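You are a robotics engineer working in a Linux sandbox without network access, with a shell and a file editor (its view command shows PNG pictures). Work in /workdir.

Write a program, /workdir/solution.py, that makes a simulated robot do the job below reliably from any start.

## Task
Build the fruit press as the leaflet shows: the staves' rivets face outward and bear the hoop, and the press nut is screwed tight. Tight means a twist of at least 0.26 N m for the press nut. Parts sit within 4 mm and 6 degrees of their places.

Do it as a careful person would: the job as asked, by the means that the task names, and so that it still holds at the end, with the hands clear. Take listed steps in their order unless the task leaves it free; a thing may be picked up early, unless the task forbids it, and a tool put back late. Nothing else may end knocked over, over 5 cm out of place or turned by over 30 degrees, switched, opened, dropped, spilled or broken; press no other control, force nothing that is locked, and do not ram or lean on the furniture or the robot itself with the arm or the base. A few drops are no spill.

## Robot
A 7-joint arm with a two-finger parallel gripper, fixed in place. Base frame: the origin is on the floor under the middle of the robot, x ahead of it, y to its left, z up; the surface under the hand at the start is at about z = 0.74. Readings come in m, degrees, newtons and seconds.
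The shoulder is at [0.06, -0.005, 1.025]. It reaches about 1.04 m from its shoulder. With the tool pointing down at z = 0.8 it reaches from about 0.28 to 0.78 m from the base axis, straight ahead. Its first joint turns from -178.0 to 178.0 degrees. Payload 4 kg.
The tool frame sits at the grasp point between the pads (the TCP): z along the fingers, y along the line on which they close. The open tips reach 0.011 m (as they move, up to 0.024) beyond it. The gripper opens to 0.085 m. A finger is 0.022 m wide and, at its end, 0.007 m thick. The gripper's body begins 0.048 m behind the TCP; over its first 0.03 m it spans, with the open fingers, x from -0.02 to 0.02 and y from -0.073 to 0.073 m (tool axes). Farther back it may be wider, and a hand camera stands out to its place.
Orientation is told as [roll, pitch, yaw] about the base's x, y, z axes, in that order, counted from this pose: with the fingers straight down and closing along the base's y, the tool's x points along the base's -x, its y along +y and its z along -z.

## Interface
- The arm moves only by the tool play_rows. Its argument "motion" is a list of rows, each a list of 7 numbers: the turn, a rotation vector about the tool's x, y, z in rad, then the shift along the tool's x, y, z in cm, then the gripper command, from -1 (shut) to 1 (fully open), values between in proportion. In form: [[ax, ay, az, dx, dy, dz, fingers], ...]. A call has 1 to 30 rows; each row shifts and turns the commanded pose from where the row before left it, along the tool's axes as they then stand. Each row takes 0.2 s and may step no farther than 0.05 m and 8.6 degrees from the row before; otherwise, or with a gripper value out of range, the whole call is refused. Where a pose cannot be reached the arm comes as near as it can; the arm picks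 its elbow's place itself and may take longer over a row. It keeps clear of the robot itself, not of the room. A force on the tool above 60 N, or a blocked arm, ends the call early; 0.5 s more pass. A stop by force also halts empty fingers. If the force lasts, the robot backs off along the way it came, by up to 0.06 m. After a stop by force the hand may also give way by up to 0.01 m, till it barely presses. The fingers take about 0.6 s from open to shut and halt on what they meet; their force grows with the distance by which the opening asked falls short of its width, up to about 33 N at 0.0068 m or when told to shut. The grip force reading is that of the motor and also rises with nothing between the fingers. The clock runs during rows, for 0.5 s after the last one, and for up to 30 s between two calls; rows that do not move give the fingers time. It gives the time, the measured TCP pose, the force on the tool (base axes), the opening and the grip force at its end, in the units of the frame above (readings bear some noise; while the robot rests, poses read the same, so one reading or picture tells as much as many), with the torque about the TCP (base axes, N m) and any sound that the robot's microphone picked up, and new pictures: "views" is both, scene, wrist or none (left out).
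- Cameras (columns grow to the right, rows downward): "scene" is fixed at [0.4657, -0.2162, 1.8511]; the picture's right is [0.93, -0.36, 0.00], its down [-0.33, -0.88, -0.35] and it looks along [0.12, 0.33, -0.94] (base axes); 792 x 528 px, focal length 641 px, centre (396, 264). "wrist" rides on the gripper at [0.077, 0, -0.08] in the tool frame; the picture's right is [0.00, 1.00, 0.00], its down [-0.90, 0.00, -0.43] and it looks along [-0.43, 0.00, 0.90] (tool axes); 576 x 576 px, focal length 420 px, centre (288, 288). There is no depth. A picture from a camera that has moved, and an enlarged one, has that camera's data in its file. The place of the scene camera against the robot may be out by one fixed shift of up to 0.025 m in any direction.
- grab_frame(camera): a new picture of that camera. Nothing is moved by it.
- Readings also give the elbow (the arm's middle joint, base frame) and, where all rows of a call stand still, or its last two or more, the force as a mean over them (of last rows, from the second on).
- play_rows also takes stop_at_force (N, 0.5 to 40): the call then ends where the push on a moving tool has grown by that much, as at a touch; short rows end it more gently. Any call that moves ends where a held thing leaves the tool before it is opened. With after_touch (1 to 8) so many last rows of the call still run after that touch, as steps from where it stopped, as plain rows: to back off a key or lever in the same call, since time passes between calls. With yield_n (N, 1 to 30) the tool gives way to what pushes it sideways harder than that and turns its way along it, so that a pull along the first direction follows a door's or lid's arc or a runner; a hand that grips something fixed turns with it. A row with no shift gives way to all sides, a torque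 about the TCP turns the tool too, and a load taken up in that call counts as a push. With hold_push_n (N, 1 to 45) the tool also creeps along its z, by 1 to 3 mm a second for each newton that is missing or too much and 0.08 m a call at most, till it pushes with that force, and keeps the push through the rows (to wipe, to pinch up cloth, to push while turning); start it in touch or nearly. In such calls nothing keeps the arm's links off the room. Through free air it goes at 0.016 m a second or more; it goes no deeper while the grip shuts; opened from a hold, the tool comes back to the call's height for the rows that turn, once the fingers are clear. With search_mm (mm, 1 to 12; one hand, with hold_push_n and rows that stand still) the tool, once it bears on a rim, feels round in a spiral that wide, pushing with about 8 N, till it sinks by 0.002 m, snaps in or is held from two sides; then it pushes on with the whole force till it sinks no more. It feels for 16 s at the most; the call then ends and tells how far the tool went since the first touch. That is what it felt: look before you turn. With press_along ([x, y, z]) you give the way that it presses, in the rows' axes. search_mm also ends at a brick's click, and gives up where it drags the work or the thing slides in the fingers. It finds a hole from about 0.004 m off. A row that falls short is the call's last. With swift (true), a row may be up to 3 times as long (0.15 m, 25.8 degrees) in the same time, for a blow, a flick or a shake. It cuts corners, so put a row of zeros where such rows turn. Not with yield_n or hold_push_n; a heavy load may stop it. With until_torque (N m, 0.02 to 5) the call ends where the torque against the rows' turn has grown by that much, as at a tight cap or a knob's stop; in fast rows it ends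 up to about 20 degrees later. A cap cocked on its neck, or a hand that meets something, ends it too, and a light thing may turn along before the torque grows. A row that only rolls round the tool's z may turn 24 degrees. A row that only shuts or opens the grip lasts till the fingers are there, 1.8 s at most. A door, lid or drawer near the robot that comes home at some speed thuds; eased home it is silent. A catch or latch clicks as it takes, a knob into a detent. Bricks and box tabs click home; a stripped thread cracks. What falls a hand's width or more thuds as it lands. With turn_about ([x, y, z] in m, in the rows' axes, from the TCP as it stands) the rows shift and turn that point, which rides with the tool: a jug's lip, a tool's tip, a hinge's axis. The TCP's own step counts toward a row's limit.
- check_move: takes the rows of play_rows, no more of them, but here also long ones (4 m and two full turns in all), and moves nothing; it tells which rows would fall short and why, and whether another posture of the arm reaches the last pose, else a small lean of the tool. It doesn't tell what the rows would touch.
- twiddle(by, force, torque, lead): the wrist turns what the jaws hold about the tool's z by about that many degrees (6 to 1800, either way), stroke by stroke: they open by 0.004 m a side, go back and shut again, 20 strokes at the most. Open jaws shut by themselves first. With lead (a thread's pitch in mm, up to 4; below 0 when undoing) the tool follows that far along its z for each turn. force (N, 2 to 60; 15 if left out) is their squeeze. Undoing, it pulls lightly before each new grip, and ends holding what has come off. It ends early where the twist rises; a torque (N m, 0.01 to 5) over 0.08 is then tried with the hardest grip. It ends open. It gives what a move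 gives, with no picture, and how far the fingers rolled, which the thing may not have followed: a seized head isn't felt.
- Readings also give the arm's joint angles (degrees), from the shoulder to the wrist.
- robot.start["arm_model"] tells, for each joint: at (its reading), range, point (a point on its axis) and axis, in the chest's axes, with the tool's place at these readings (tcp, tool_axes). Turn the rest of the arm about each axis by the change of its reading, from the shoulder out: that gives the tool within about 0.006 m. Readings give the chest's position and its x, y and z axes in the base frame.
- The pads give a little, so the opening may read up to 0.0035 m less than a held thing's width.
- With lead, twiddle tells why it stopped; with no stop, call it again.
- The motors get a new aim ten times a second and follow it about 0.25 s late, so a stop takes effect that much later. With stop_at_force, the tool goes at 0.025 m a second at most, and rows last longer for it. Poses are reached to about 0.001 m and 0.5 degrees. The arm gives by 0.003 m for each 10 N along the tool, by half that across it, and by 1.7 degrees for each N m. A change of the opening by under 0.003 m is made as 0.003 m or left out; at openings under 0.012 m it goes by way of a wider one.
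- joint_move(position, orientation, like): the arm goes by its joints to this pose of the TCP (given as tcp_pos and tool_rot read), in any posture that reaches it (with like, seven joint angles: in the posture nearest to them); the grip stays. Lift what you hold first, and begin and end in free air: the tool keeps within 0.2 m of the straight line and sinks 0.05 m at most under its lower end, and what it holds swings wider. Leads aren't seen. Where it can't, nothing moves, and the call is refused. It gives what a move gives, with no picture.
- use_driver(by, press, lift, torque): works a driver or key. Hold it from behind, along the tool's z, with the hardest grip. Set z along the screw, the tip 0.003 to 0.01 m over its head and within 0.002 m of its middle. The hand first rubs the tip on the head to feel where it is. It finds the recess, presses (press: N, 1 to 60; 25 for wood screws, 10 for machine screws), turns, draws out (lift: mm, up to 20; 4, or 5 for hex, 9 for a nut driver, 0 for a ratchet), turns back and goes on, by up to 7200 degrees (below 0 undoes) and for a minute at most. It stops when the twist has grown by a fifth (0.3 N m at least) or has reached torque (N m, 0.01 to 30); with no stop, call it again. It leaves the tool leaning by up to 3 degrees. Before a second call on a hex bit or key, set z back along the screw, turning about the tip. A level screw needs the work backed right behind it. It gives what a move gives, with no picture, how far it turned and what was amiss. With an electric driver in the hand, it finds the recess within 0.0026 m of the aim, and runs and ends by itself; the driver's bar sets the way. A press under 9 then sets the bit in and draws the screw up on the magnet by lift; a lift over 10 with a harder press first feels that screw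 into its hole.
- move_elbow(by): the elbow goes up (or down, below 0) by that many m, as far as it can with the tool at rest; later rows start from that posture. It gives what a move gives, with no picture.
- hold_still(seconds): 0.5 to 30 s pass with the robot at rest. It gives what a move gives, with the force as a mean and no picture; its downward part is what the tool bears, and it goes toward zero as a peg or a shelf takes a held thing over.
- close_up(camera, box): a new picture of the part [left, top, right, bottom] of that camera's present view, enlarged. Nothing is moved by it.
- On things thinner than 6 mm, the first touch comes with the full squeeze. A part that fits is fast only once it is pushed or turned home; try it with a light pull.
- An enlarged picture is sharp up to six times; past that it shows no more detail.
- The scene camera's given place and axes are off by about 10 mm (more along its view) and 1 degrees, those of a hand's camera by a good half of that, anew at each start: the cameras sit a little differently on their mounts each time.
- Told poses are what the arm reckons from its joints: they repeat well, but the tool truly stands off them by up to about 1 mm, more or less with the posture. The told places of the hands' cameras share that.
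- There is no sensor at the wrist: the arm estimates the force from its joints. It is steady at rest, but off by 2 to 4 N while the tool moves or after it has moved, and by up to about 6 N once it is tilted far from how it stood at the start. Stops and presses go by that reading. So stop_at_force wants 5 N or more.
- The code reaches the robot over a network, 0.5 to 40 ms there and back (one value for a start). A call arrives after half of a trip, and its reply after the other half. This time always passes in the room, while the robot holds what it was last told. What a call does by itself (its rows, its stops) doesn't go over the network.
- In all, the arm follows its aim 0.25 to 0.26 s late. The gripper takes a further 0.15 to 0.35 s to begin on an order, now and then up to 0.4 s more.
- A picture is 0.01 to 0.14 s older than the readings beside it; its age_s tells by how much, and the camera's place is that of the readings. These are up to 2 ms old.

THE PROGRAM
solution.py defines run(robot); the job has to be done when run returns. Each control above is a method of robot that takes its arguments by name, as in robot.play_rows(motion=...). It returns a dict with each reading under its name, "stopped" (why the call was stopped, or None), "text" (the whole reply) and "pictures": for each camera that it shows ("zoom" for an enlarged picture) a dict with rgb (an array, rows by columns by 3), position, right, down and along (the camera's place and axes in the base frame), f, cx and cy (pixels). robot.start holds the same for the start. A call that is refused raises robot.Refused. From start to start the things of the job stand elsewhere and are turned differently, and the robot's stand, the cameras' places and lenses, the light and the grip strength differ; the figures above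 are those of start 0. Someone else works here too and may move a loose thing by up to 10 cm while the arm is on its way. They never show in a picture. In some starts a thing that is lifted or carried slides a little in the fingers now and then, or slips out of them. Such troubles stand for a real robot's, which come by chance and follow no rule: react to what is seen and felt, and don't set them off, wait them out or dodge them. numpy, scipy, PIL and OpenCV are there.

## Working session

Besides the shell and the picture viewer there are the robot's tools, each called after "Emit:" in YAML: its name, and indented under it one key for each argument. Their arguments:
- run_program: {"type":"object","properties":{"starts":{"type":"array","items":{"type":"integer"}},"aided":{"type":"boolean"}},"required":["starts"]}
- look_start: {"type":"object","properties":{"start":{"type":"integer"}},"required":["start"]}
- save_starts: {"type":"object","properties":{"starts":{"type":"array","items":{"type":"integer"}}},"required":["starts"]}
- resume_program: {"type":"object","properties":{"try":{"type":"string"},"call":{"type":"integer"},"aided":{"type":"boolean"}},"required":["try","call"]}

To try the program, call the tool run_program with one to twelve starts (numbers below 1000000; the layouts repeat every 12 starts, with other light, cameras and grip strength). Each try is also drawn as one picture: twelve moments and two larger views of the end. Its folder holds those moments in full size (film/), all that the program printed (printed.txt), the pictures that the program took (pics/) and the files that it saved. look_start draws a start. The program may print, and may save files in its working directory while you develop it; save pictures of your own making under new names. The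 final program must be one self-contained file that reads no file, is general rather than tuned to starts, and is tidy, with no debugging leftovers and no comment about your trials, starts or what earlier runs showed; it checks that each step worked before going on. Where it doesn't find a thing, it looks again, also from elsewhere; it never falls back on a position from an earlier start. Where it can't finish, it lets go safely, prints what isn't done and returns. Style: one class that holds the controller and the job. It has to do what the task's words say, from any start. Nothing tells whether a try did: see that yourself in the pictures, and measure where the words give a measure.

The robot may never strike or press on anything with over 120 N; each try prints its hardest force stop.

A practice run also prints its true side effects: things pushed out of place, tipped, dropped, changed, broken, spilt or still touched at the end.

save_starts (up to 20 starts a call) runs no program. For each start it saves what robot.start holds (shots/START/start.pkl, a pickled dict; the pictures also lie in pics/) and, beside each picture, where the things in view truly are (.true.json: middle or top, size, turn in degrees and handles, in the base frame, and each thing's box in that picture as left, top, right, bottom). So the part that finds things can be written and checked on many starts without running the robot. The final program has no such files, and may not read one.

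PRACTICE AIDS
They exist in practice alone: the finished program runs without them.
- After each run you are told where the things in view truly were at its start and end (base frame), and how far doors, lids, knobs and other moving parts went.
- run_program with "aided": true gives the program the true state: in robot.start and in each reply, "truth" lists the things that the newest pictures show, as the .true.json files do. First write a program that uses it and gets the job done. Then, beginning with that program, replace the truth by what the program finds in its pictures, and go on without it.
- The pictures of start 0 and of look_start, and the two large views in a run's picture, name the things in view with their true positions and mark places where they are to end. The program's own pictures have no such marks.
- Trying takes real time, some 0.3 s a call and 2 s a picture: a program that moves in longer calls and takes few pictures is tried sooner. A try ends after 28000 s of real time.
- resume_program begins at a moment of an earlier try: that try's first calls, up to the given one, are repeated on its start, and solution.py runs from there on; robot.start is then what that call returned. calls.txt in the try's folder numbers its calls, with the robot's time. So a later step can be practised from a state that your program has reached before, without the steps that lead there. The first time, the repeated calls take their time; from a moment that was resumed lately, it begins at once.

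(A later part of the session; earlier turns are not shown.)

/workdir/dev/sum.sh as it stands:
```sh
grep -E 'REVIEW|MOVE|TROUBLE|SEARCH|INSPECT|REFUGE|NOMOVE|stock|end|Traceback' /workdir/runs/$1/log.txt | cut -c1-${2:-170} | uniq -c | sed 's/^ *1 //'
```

Emit:
run_program:
  starts: [51,55,56,57,58,71]

```text
start 51: the program ran to its end; ended at 2175 s after 1469 calls; force stops 0; side effects: none; picture: runs/029_start51/film.png
truly, at the start (base frame, m): press stave middle [0.323, 0.366, 0.757], turned -156.0 degrees; press stave middle [0.198, 0.66, 0.795], turned -126.0 degrees; press stave middle [0.319, 0.448, 0.757], turned -121.0 degrees; press stave middle [0.51, 0.521, 0.757], turned -126.0 degrees; press stave middle [0.122, 0.52, 0.754], turned -4.0 degrees; press stave middle [0.199, 0.426, 0.757], turned -151.0 degrees; press stave middle [0.44, 0.44, 0.757], turned -136.0 degrees; press stave middle [0.565, 0.526, 0.795], turned 128.0 degrees; press stave middle [0.255, 0.688, 0.795], turned -140.0 degrees; press stave middle [0.273, 0.609, 0.756], turned 67.0 degrees; pressing block middle [0.407, 0.68, 0.758], turned -26.0 degrees; pressing block middle [0.279, 0.322, 0.769], turned 127.0 degrees; drain tube middle [0.421, 0.583, 0.793], turned 167.0 degrees; press hoop middle [0.745, 0.186, 0.76], turned -45.0 degrees; pressing plate middle [0.601, 0.106, 0.767], turned -45.0 degrees; thrust disc middle [0.858, 0.049, 0.757], turned 174.0 degrees
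truly, at the end (base frame, m): press stave middle [0.553, 0.239, 0.842], turned 27.0 degrees; press stave middle [0.533, 0.361, 0.842], turned 172.0 degrees; press stave middle [0.466, 0.327, 0.842], turned -117.0 degrees; press stave middle [0.46, 0.287, 0.842], turned -81.0 degrees; press stave middle [0.494, 0.355, 0.842], turned -153.0 degrees; press stave middle [0.477, 0.252, 0.842], turned -45.0 degrees; press stave middle [0.569, 0.343, 0.842], turned 135.0 degrees; press stave middle [0.513, 0.233, 0.842], turned -9.0 degrees; press stave middle [0.581, 0.267, 0.842], turned 63.0 degrees; press stave middle [0.587, 0.307, 0.842], turned 99.0 degrees; pressing block middle [0.501, 0.276, 0.902], turned -46.0 degrees; pressing block middle [0.546, 0.32, 0.902], turned 134.0 degrees; drain tube middle [0.524, 0.297, 0.829], turned -15.0 degrees; press hoop middle [0.524, 0.297, 0.88], turned -45.0 degrees; pressing plate middle [0.523, 0.298, 0.888], turned -46.0 degrees; thrust disc middle [0.524, 0.297, 0.926], turned -70.0 degrees
Setback: the stave has slipped out of the fingers
Setback: the stave is not where it was
The press is built and its nut is tight.

start 55: the program ran to its end; ended at 725 s after 478 calls; force stops 0; side effects: none; picture: runs/029_start55/film.png
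truly, at the start (base frame, m): press stave middle [0.475, 0.503, 0.758], turned -120.0 degrees; press stave middle [0.288, 0.438, 0.757], turned -53.0 degrees; press stave middle [0.196, 0.679, 0.795], turned 38.0 degrees; press stave middle [0.257, 0.766, 0.795], turned 59.0 degrees; press stave middle [0.325, 0.63, 0.806], turned -23.0 degrees; press stave middle [0.13, 0.509, 0.795], turned 115.0 degrees; press stave middle [0.41, 0.591, 0.768], turned 140.0 degrees; press stave middle [0.483, 0.652, 0.754], turned -57.0 degrees; press stave middle [0.21, 0.468, 0.756], turned 82.0 degrees; press stave middle [0.52, 0.603, 0.752], turned 97.0 degrees; pressing block middle [0.156, 0.57, 0.769], turned -144.0 degrees; pressing block middle [0.44, 0.198, 0.766], turned 41.0 degrees; drain tube middle [0.265, 0.555, 0.793], turned 120.0 degrees; press hoop middle [0.745, 0.257, 0.76], turned -45.0 degrees; pressing plate middle [0.559, 0.144, 0.767], turned 135.0 degrees; thrust disc middle [0.638, 0.017, 0.757], turned -67.0 degrees
truly, at the end (base frame, m): press stave middle [0.475, 0.503, 0.758], turned -120.0 degrees; press stave middle [0.552, 0.31, 0.842], turned 27.0 degrees; press stave middle [0.46, 0.357, 0.842], turned -81.0 degrees; press stave middle [0.587, 0.377, 0.842], turned 99.0 degrees; press stave middle [0.494, 0.425, 0.842], turned -152.0 degrees; press stave middle [0.513, 0.304, 0.842], turned -10.0 degrees; press stave middle [0.314, 0.464, 0.757], turned 60.0 degrees; press stave middle [0.483, 0.652, 0.754], turned -57.0 degrees; press stave middle [0.581, 0.338, 0.842], turned 63.0 degrees; press stave middle [0.52, 0.603, 0.752], turned 97.0 degrees; pressing block middle [0.439, 0.198, 0.765], turned 42.0 degrees; drain tube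 middle [0.523, 0.367, 0.829], turned 94.0 degrees; press hoop middle [0.745, 0.257, 0.76], turned -45.0 degrees; pressing plate middle [0.559, 0.144, 0.767], turned 135.0 degrees; thrust disc middle [0.637, 0.016, 0.756], turned -67.0 degrees; brass washer middle [0.738, 0.047, 0.76], turned -45.0 degrees
 the stave down
Setback: there is nowhere to put the stave down
Setback: there is nowhere to put the stave down
Setback: there is nowhere to put the stave down
Setback: there is nowhere to put the stave down
Setback: there is nowhere to put the stave down
Setback: there is nowhere to put the stave down
Setback: there is nowhere to put the stave down
Setback: there is nowhere to put the stave down
Setback: there is nowhere to put the stave down
Setback: there is nowhere to put the stave down
Setback: there is nowhere to put the stave down
Setback: there is nowhere to put the stave down
Setback: there is nowhere to put the stave down
Setback: there is nowhere to put the stave down
Setback: there is nowhere to put the stave down
Setback: there is nowhere to put the stave down
Setback: there is nowhere to put the stave down
Setback: there is nowhere to put the stave down
Setback: there is nowhere to put the stave down
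Setback: there is nowhere to put the stave down
Setback: there is nowhere to put the stave down
Setback: there is nowhere to put the stave down
Setback: there is nowhere to put the stave down
Setback: there is nowhere to put the stave down
Setback: there is nowhere to put the stave down
Setback: there is nowhere to put the stave down
Setback: there is nowhere to put the stave down
Setback: there is nowhere to put the stave down
Setback: there is nowhere to put the stave down
Setback: there is nowhere to put the stave down
Setback: there is nowhere to put the stave down
Setback: there is nowhere to put the stave down
Setback: there is nowhere to put the stave down
Setback: there is nowhere to put the stave down
Setback: there is nowhere to put the stave down
Setback: there is nowhere to put the stave down
Setback: there is nowhere to put the stave down
Setback: there is nowhere to put the stave down
Setback: there is nowhere to put the stave down
Setback: there is nowhere to put the stave down
Setback: there is nowhere to put the stave down
Setback: there is nowhere to put the stave down
Setback: there is nowhere to put the stave down
Setback: there is nowhere to put the stave down
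Setback: there is nowhere to put the stave down
Setback: there is nowhere to put the stave down
Setback: there is nowhere to put the stave down
Setback: there is nowhere to put the stave down
Not done: stave not in place, hoop not in place, plate not in place, block not in place, thrust disc not in place, washer not in place, press nut not in place, press nut not tight

start 56: the program ran to its end; ended at 1799 s after 1227 calls; force stops 0; side effects: none; picture: runs/029_start56/film.png
truly, at the start (base frame, m): press stave middle [0.486, 0.576, 0.746], turned 92.0 degrees; press stave middle [0.347, 0.656, 0.795], turned 7.0 degrees; press stave middle [0.197, 0.563, 0.795], turned 75.0 degrees; press stave middle [0.219, 0.3, 0.755], turned -166.0 degrees; press stave middle [0.474, 0.471, 0.757], turned -125.0 degrees; press stave middle [0.133, 0.496, 0.795], turned 101.0 degrees; press stave middle [0.177, 0.514, 0.795], turned -109.0 degrees; press stave middle [0.146, 0.352, 0.795], turned -51.0 degrees; press stave middle [0.534, 0.485, 0.753], turned -147.0 degrees; press stave middle [0.433, 0.613, 0.748], turned 85.0 degrees; pressing block middle [0.254, 0.241, 0.767], turned -79.0 degrees; pressing block middle [0.415, 0.079, 0.765], turned 175.0 degrees; drain tube middle [0.284, 0.633, 0.782], turned 164.0 degrees; press hoop middle [0.745, 0.115, 0.76], turned -45.0 degrees; pressing plate middle [0.601, 0.035, 0.767], turned -45.0 degrees; thrust disc middle [0.826, -0.192, 0.746], turned 51.0 degrees
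truly, at the end (base frame, m): press stave middle [0.581, 0.197, 0.842], turned 63.0 degrees; press stave middle [0.477, 0.181, 0.842], turned -45.0 degrees; press stave middle [0.552, 0.169, 0.842], turned 27.0 degrees; press stave middle [0.459, 0.217, 0.842], turned -81.0 degrees; press stave middle [0.513, 0.162, 0.842], turned -9.0 degrees; press stave middle [0.534, 0.29, 0.842], turned 171.0 degrees; press stave middle [0.587, 0.237, 0.842], turned 99.0 degrees; press stave middle [0.494, 0.284, 0.842], turned -153.0 degrees; press stave middle [0.569, 0.272, 0.842], turned 135.0 degrees; pressing block middle [0.5, 0.204, 0.902], turned 134.0 degrees; pressing block middle [0.545, 0.248, 0.902], turned -46.0 degrees; press hoop middle [0.522, 0.227, 0.88], turned -45.0 degrees; pressing plate middle [0.523, 0.226, 0.888], turned -45.0 degrees; thrust disc middle [0.523, 0.227, 0.926], turned 136.0 degrees; brass washer middle [0.522, 0.227, 0.933], turned 21.0 degrees; press nut middle [0.523, 0.226, 0.95], turned 137.0 degrees
Setback: the block is not where it was
The press is built and its nut is tight.

start 57: the program ran to its end; ended at 2406 s after 1645 calls; force stops 0; side effects: none; picture: runs/029_start57/film.png
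truly, at the start (base frame, m): press stave middle [0.299, 0.459, 0.758], turned -156.0 degrees; press stave middle [0.3, 0.588, 0.757], turned -134.0 degrees; press stave middle [0.177, 0.563, 0.766], turned 112.0 degrees; press stave middle [0.409, 0.406, 0.774], turned -99.0 degrees; press stave middle [0.304, 0.292, 0.757], turned 43.0 degrees; press stave middle [0.229, 0.382, 0.755], turned 134.0 degrees; press stave middle [0.593, 0.434, 0.758], turned -158.0 degrees; press stave middle [0.201, 0.399, 0.752], turned -48.0 degrees; press stave middle [0.318, 0.711, 0.754], turned 64.0 degrees; press stave middle [0.3, 0.47, 0.769], turned 127.0 degrees; pressing block middle [0.16, 0.573, 0.758], turned 58.0 degrees; pressing block middle [0.533, 0.535, 0.766], turned -122.0 degrees; drain tube middle [0.186, 0.532, 0.793], turned -137.0 degrees; press hoop middle [0.745, 0.186, 0.76], turned -45.0 degrees; pressing plate middle [0.601, 0.106, 0.767], turned -45.0 degrees; thrust disc middle [0.614, -0.048, 0.753], turned -36.0 degrees
truly, at the end (base frame, m): press stave middle [0.513, 0.233, 0.842], turned -9.0 degrees; press stave middle [0.477, 0.251, 0.842], turned -45.0 degrees; press stave middle [0.459, 0.287, 0.842], turned -81.0 degrees; press stave middle [0.569, 0.342, 0.842], turned 135.0 degrees; press stave middle [0.581, 0.267, 0.842], turned 63.0 degrees; press stave middle [0.553, 0.239, 0.842], turned 27.0 degrees; press stave middle [0.465, 0.326, 0.842], turned -117.0 degrees; press stave middle [0.587, 0.307, 0.842], turned 99.0 degrees; press stave middle [0.533, 0.361, 0.842], turned 171.0 degrees; press stave middle [0.494, 0.354, 0.842], turned -153.0 degrees; pressing block middle [0.546, 0.319, 0.902], turned 135.0 degrees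; pressing block middle [0.502, 0.275, 0.902], turned 134.0 degrees; drain tube middle [0.524, 0.297, 0.829], turned 174.0 degrees; press hoop middle [0.523, 0.296, 0.88], turned 135.0 degrees; pressing plate middle [0.524, 0.297, 0.888], turned -45.0 degrees; thrust disc middle [0.523, 0.297, 0.926], turned -54.0 degrees
Setback: the stave has slipped out of the fingers
Setback: the stave does not go in
Setback: the thrust disc has slipped out of the fingers
The press is built and its nut is tight.

start 58: the program ran to its end; ended at 1682 s after 1160 calls; force stops 0; side effects: none; picture: runs/029_start58/film.png
truly, at the start (base frame, m): press stave middle [0.672, 0.039, 0.757], turned -11.0 degrees; press stave middle [0.727, 0.098, 0.768], turned 62.0 degrees; press stave middle [0.455, 0.051, 0.795], turned 118.0 degrees; press stave middle [0.538, 0.116, 0.757], turned 75.0 degrees; press stave middle [0.59, 0.028, 0.757], turned 54.0 degrees; press stave middle [0.495, 0.051, 0.757], turned 12.0 degrees; press stave middle [0.703, 0.362, 0.795], turned -111.0 degrees; press stave middle [0.542, 0.345, 0.795], turned -54.0 degrees; press stave middle [0.776, 0.123, 0.757], turned -175.0 degrees; press stave middle [0.82, 0.097, 0.795], turned -105.0 degrees; pressing block middle [0.498, 0.195, 0.769], turned -137.0 degrees; pressing block middle [0.662, 0.336, 0.765], turned 100.0 degrees; drain tube middle [0.588, 0.278, 0.793], turned -60.0 degrees; press hoop middle [0.696, -0.38, 0.76], turned 89.0 degrees; pressing plate middle [0.55, -0.3, 0.767], turned -90.0 degrees; thrust disc middle [0.456, -0.442, 0.755], turned 135.0 degrees
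truly, at the end (base frame, m): press stave middle [0.683, -0.073, 0.842], turned 126.0 degrees; press stave middle [0.565, -0.11, 0.842], turned -90.0 degrees; press stave middle [0.577, -0.148, 0.842], turned -54.0 degrees; press stave middle [0.695, -0.111, 0.842], turned 90.0 degrees; press stave middle [0.682, -0.148, 0.842], turned 54.0 degrees; press stave middle [0.61, -0.172, 0.842], turned -18.0 degrees; press stave middle [0.65, -0.172, 0.842], turned 18.0 degrees; press stave middle [0.65, -0.048, 0.842], turned 162.0 degrees; press stave middle [0.61, -0.048, 0.842], turned -163.0 degrees; press stave middle [0.578, -0.071, 0.842], turned -126.0 degrees; pressing block middle [0.598, -0.108, 0.902], turned -93.0 degrees; pressing block middle [0.663, -0.112, 0.902], turned 87.0 degrees; press hoop middle [0.629, -0.111, 0.88], turned 90.0 degrees; pressing plate middle [0.63, -0.11, 0.888], turned -93.0 degrees; thrust disc middle [0.631, -0.11, 0.926], turned -51.0 degrees; brass washer middle [0.631, -0.11, 0.933], turned -41.0 degrees
Setback: the stave is not where it was
The press is built and its nut is tight.

start 71: the program ran to its end; ended at 2188 s after 1494 calls; force stops 0; side effects: none; picture: runs/029_start71/film.png
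truly, at the start (base frame, m): press stave middle [0.315, 0.441, 0.763], turned -60.0 degrees; press stave middle [0.388, 0.622, 0.795], turned 25.0 degrees; press stave middle [0.148, 0.524, 0.757], turned 59.0 degrees; press stave middle [0.286, 0.711, 0.751], turned 115.0 degrees; press stave middle [0.562, 0.459, 0.795], turned 116.0 degrees; press stave middle [0.385, 0.558, 0.757], turned -161.0 degrees; press stave middle [0.324, 0.695, 0.795], turned 55.0 degrees; press stave middle [0.174, 0.369, 0.757], turned 48.0 degrees; press stave middle [0.461, 0.532, 0.751], turned -177.0 degrees; press stave middle [0.119, 0.734, 0.795], turned -26.0 degrees; pressing block middle [0.043, 0.436, 0.751], turned 115.0 degrees; pressing block middle [-0.008, 0.581, 0.769], turned -113.0 degrees; drain tube middle [0.345, 0.615, 0.793], turned -106.0 degrees; press hoop middle [0.603, 0.257, 0.76], turned -45.0 degrees; pressing plate middle [0.429, 0.165, 0.767], turned -126.0 degrees; thrust disc middle [0.474, 0.061, 0.757], turned 44.0 degrees
truly, at the end (base frame, m): press stave middle [0.392, 0.432, 0.842], turned 171.0 degrees; press stave middle [0.371, 0.304, 0.842], turned -9.0 degrees; press stave middle [0.411, 0.309, 0.842], turned 27.0 degrees; press stave middle [0.446, 0.377, 0.842], turned 99.0 degrees; press stave middle [0.44, 0.338, 0.842], turned 63.0 degrees; press stave middle [0.336, 0.322, 0.842], turned -45.0 degrees; press stave middle [0.318, 0.358, 0.842], turned -81.0 degrees; press stave middle [0.428, 0.413, 0.842], turned 135.0 degrees; press stave middle [0.324, 0.397, 0.842], turned -117.0 degrees; press stave middle [0.353, 0.425, 0.842], turned -153.0 degrees; pressing block middle [0.358, 0.347, 0.902], turned 132.0 degrees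; pressing block middle [0.406, 0.39, 0.902], turned -48.0 degrees; press hoop middle [0.382, 0.367, 0.88], turned -45.0 degrees; pressing plate middle [0.382, 0.368, 0.888], turned -47.0 degrees; thrust disc middle [0.383, 0.367, 0.926], turned -9.0 degrees; brass washer middle [0.382, 0.368, 0.933], turned -178.0 degrees
Setback: the stave does not go in
Setback: the stave does not go in
Setback: the stave does not go in
Setback: the stave does not go in
Setback: the stave does not go in
Setback: the stave does not go in
Setback: the stave does not go in
Setback: the stave does not go in
Setback: the stave has slipped out of the fingers
Setback: the stave has slid too far in the fingers
Setback: the stave is not where it was
The press is built and its nut is tight.
```

```bash
cd /workdir; sh dev/sum.sh 029_start55 | tail -22; echo; sh dev/sum.sh 029_start71 | grep -v "^MOVE stave>press firm" | cut -c1-150 | head -70
```

```text
MOVE drain tube>press firm c1.7 w26 g7 l30/30 sure True to [0.0, 0.0, 20.5] from [-315.0, -50.1, -15.2]
INSPECT [ 1.7 -3.2 -3.  -0.4] [-379.0, -181.0, -14.2]
MOVE stave>press firm c0.9 w30 g7 l15/15 sure True to [-58.5, 19.0, 33.0] from [-326.9, 48.0, -3.0]
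MOVE stave>press firm c0.9 w30 g7 l15/15 sure True to [-36.1, -49.8, 33.0] from [-455.1, -11.0, -13.9]
MOVE stave>press firm c2.0 w9 g7 l30/30 sure True to [36.1, 49.8, 33.0] from [-473.0, 92.1, -14.1]
MOVE stave>press firm c0.9 w30 g7 l15/15 sure True to [36.1, -49.8, 33.0] from [-379.0, -181.1, -14.2]
MOVE stave>rack firm c3.3 w30 g7 l47/60 sure False to [-329.0, 5.0, -3.0] from [-237.8, 77.5, -38.0]
INSPECT [ 0. -5. -5.  0.] [-329.1, 5.2, -3.0]
MOVE stave>rack firm c3.0 w30 g7 l25/60 sure False to [-217.0, 95.0, -3.0] from [-215.8, -116.4, -48.9]
INSPECT [ 0. -5. -5.  0.] [-217.1, 95.3, -3.0]
MOVE stave>rack firm c2.1 w9 g7 l15/15 sure False to [-217.0, 5.0, -3.0] from [-216.5, 94.6, -3.0]
INSPECT [ 0. -5. -5.  0.] [-217.2, 5.1, -3.0]
MOVE stave>press firm c1.5 w9 g7 l15/15 sure True to [58.5, -19.0, 33.0] from [-217.0, 5.4, -3.0]
MOVE stave>rack firm c2.6 w30 g7 l24/60 sure False to [-217.0, 95.0, -3.0] from [-292.9, -151.5, -50.1]
INSPECT [ 0. -5. -5.  0.] [-216.7, 95.1, -3.0]
MOVE stave>rack firm c2.1 w9 g7 l15/15 sure False to [-217.0, 5.0, -3.0] from [-216.0, 94.5, -3.0]
INSPECT [ 0. -5. -5.  0.] [-217.1, 4.6, -3.0]
MOVE stave>press firm c1.5 w9 g7 l15/15 sure True to [58.5, 19.0, 33.0] from [-217.1, 5.0, -3.0]
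MOVE stave>flat firm c2.4 w30 g7 l30/64 sure True to [-220.0, -80.0, -46.1] from [-328.7, 4.5, -3.0]
TROUBLE 474 RuntimeError('the stave has slid too far in the fingers')
    133 TROUBLE 474 RuntimeError('there is nowhere to put the stave down')
CHECKPOINT 478 end clock 724.8 real 1246 cpu 252 rss 575 {'play': 616, 'hold': 80, 'grab': 62, 'clos': 4}

  stock s80 21 views; new [('plate', 0.79, [176, -110, -41], 1, 0), ('thrus', 0.77, [281, -151, -52], 1, 0), ('stave', 0.73, [62, 189, -15], 0, 0), ('
MOVE drain tube>press firm c1.7 w26 g7 l30/30 sure True to [0.0, 0.0, 20.5] from [-200.8, 149.0, -15.4]
INSPECT [ 0. -5. -5.  0.] [62.4, 189.0, -14.5]
MOVE stave>rack firm c2.7 w30 g7 l26/60 sure False to [-217.0, 95.0, -3.0] from [-147.2, -145.5, -48.2]
INSPECT [ 0. -5. -5.  0.] [-217.4, 93.7, -3.1]
MOVE stave>rack firm c1.4 w30 g7 l0/0 sure False to [-329.0, 5.0, -3.0] from [-217.5, 95.2, -3.1]
INSPECT [ 1.5 -5.  -5.  -0.2] [-328.4, 5.7, -3.0]
MOVE stave>rack firm c2.7 w30 g7 l25/60 sure False to [-217.0, 95.0, -3.0] from [-275.3, -55.3, -48.5]
INSPECT [ 0. -5. -5.  0.] [-217.4, 94.5, -3.0]
MOVE stave>rack firm c1.6 w30 g7 l0/0 sure False to [-273.0, 5.0, -3.0] from [-217.6, 95.2, -3.1]
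INSPECT [ 1. -5. -5.  0.] [-272.1, 5.7, -3.0]
MOVE stave>flat firm c1.5 w30 g7 l5/4 sure False to [-260.0, -80.0, -46.1] from [-132.2, 136.5, -49.3]
MOVE stave>rack firm c2.7 w30 g7 l26/60 sure False to [-217.0, 95.0, -3.0] from [-259.3, -80.5, -49.2]
INSPECT [ 0. -5. -5.  0.] [-216.6, 94.0, -3.1]
MOVE stave>rack firm c1.6 w30 g7 l0/0 sure False to [-273.0, 5.0, -3.0] from [-216.6, 94.9, -3.1]
INSPECT [ 1.5 -5.  -5.   0. ] [-273.0, 1.4, -3.2]
MOVE stave>flat firm c1.9 w30 g7 l23/34 sure False to [-240.0, -80.0, -46.1] from [-310.2, 174.8, -54.4]
TROUBLE 582 RuntimeError('the stave does not go in')
REFUGE flat [-240.0, -80.0, -46.1]
TROUBLE 589 RuntimeError('the stave does not go in')
REFUGE flat [-520.0, -100.0, -57.2]
TROUBLE 596 RuntimeError('the stave does not go in')
REFUGE flat [-520.0, -100.0, -57.2]
TROUBLE 603 RuntimeError('the stave does not go in')
REFUGE flat [520.0, -80.0, -57.1]
TROUBLE 611 RuntimeError('the stave does not go in')
REFUGE flat [-280.0, -80.0, -46.1]
TROUBLE 618 RuntimeError('the stave does not go in')
REFUGE flat [-280.0, -80.0, -46.1]
TROUBLE 625 RuntimeError('the stave does not go in')
REFUGE flat [260.0, -40.0, -46.1]
TROUBLE 632 RuntimeError('the stave does not go in')
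REFUGE flat [260.0, -40.0, -46.1]
TROUBLE 636 RuntimeError('the stave has slipped out of the fingers')
SEARCH stave 0 [260.0, -39.8, -16.2]
  stock s654 6 views; new [('stave', 0.79, [262, -40, -49], 0, 0)] lacking {}
MOVE stave>rack firm c2.7 w30 g7 l25/60 sure False to [-217.0, 95.0, -3.0] from [261.5, -39.6, -49.0]
INSPECT [ 0. -5. -5.  0.] [-217.1, 93.9, -3.1]
MOVE stave>rack firm c1.6 w30 g7 l0/0 sure False to [-273.0, 5.0, -3.0] from [-217.3, 94.9, -3.1]
INSPECT [ 1.8 -5.  -5.   0. ] [-272.4, -0.5, -3.4]
MOVE stave>flat firm c1.7 w30 g7 l11/19 sure False to [-260.0, -80.0, -46.1] from [-60.3, 172.4, -55.2]
MOVE stave>rack firm c2.8 w30 g7 l25/60 sure False to [-217.0, 95.0, -3.0] from [-260.2, -79.6, -49.1]
INSPECT [ 0. -5. -5.  0.] [-217.3, 94.5, -3.1]
MOVE stave>rack firm c1.6 w30 g7 l0/0 sure False to [-385.0, 5.0, -3.0] from [-217.3, 95.1, -3.1]
INSPECT [ 1.3 -5.  -5.  -0.2] [-384.6, 6.0, -3.0]
MOVE push [38.5, 141.9, 0.0] l40 from [-99.2, 3.7, -48.9]
SEARCH stave 0 [-56.6, 141.0, -53.5]
  stock s904 6 views; new [('stave', 0.75, [-44, 117, -54], 1, 0)] lacking {}
MOVE stave>flat firm c2.2 w30 g7 l1/0 sure True to [-240.0, -80.0, -50.5] from [-44.4, 117.4, -53.9]
MOVE stave>rack firm c3.6 w30 g7 l30/60 sure True to [-217.0, 95.0, -3.0] from [-240.1, -80.0, -53.5]
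TROUBLE 963 RuntimeError('the stave has slid too far in the fingers')
REFUGE flat [300.0, -40.0, 0.1]
SEARCH stave 0 [300.0, -40.0, -2.9]
  stock s988 6 views; new [('stave', 0.75, [334, -87, -54], 1, 0)] lacking {}
MOVE stave>rack firm c4.0 w30 g7 l45/45 sure True to [-161.0, 95.0, -3.0] from [334.1, -87.1, -53.8]
TROUBLE 991 RuntimeError('the stave is not where it was')
SEARCH stave 0 [334.1, -87.1, -53.8]
  stock s1009 6 views; new [('stave', 0.78, [278, -60, -53], 1, 0)] lacking {}
MOVE stave>rack firm c3.7 w30 g7 l30/60 sure True to [-217.0, 95.0, -3.0] from [277.6, -60.1, -53.3]
REVIEW [('st', 0.58, 1, 7.3, 0.5, 0.8), ('dr', 0.77, 1, 0.0, 0.7, 0.4), ('st', 0.58, 1, 7.3, 0.3, 0.1), ('st', 0.63, 1, 8.4, 0.3, 1.2), ('st', 0.6, 1,
MOVE hoop>press firm c1.3 w12 g7 l16/15 sure True to [0.0, -0.0, 70.5] from [234.3, 78.8, -49.3]
MOVE plate>press firm c1.3 w32 g7 l30/30 sure True to [0.0, 0.0, 79.0] from [176.3, -109.5, -41.6]
MOVE block>press firm c0.8 w54 g7 l0/0 sure True to [-1.5, 32.2, 93.0] from [-425.6, -124.9, -39.2]
MOVE block>flat firm c1.6 w54 g7 l45/45 sure True to [220.0, 0.0, -37.0] from [-288.0, -191.3, -56.9]
MOVE block>press firm c0.8 w54 g7 l15/15 sure True to [1.6, -31.8, 93.0] from [219.6, -0.4, -40.0]
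MOVE thrust disc>press firm c1.4 w58 g7 l0/0 sure True to [0.0, 0.0, 117.0] from [281.2, -150.2, -52.2]
MOVE washer>press firm c2.6 w36 g7 l15/15 sure True to [-0.0, -0.0, 129.5] from [377.3, -74.3, -48.8]
MOVE press nut>press firm c0.8 w32 g7 l15/15 sure True to [0.0, -0.0, 152.7] from [404.4, 26.0, -43.3]
REVIEW [('pl', 0.8, 1, 0.0, 0.9, 2.8), ('th', 0.86, 1, 0.0, 1.0, 0.2), ('st', 0.64, 1, 7.3, 1.1, 1.0), ('pr', 0.62, 1, 0.0, 12.1, 1.3), ('bl', 0.8, 1,
CHECKPOINT 1494 end clock 2187.7 real 3209 cpu 230 rss 565 {'play': 2335, 'hold': 306, 'grab': 150, 'clos': 4}
```

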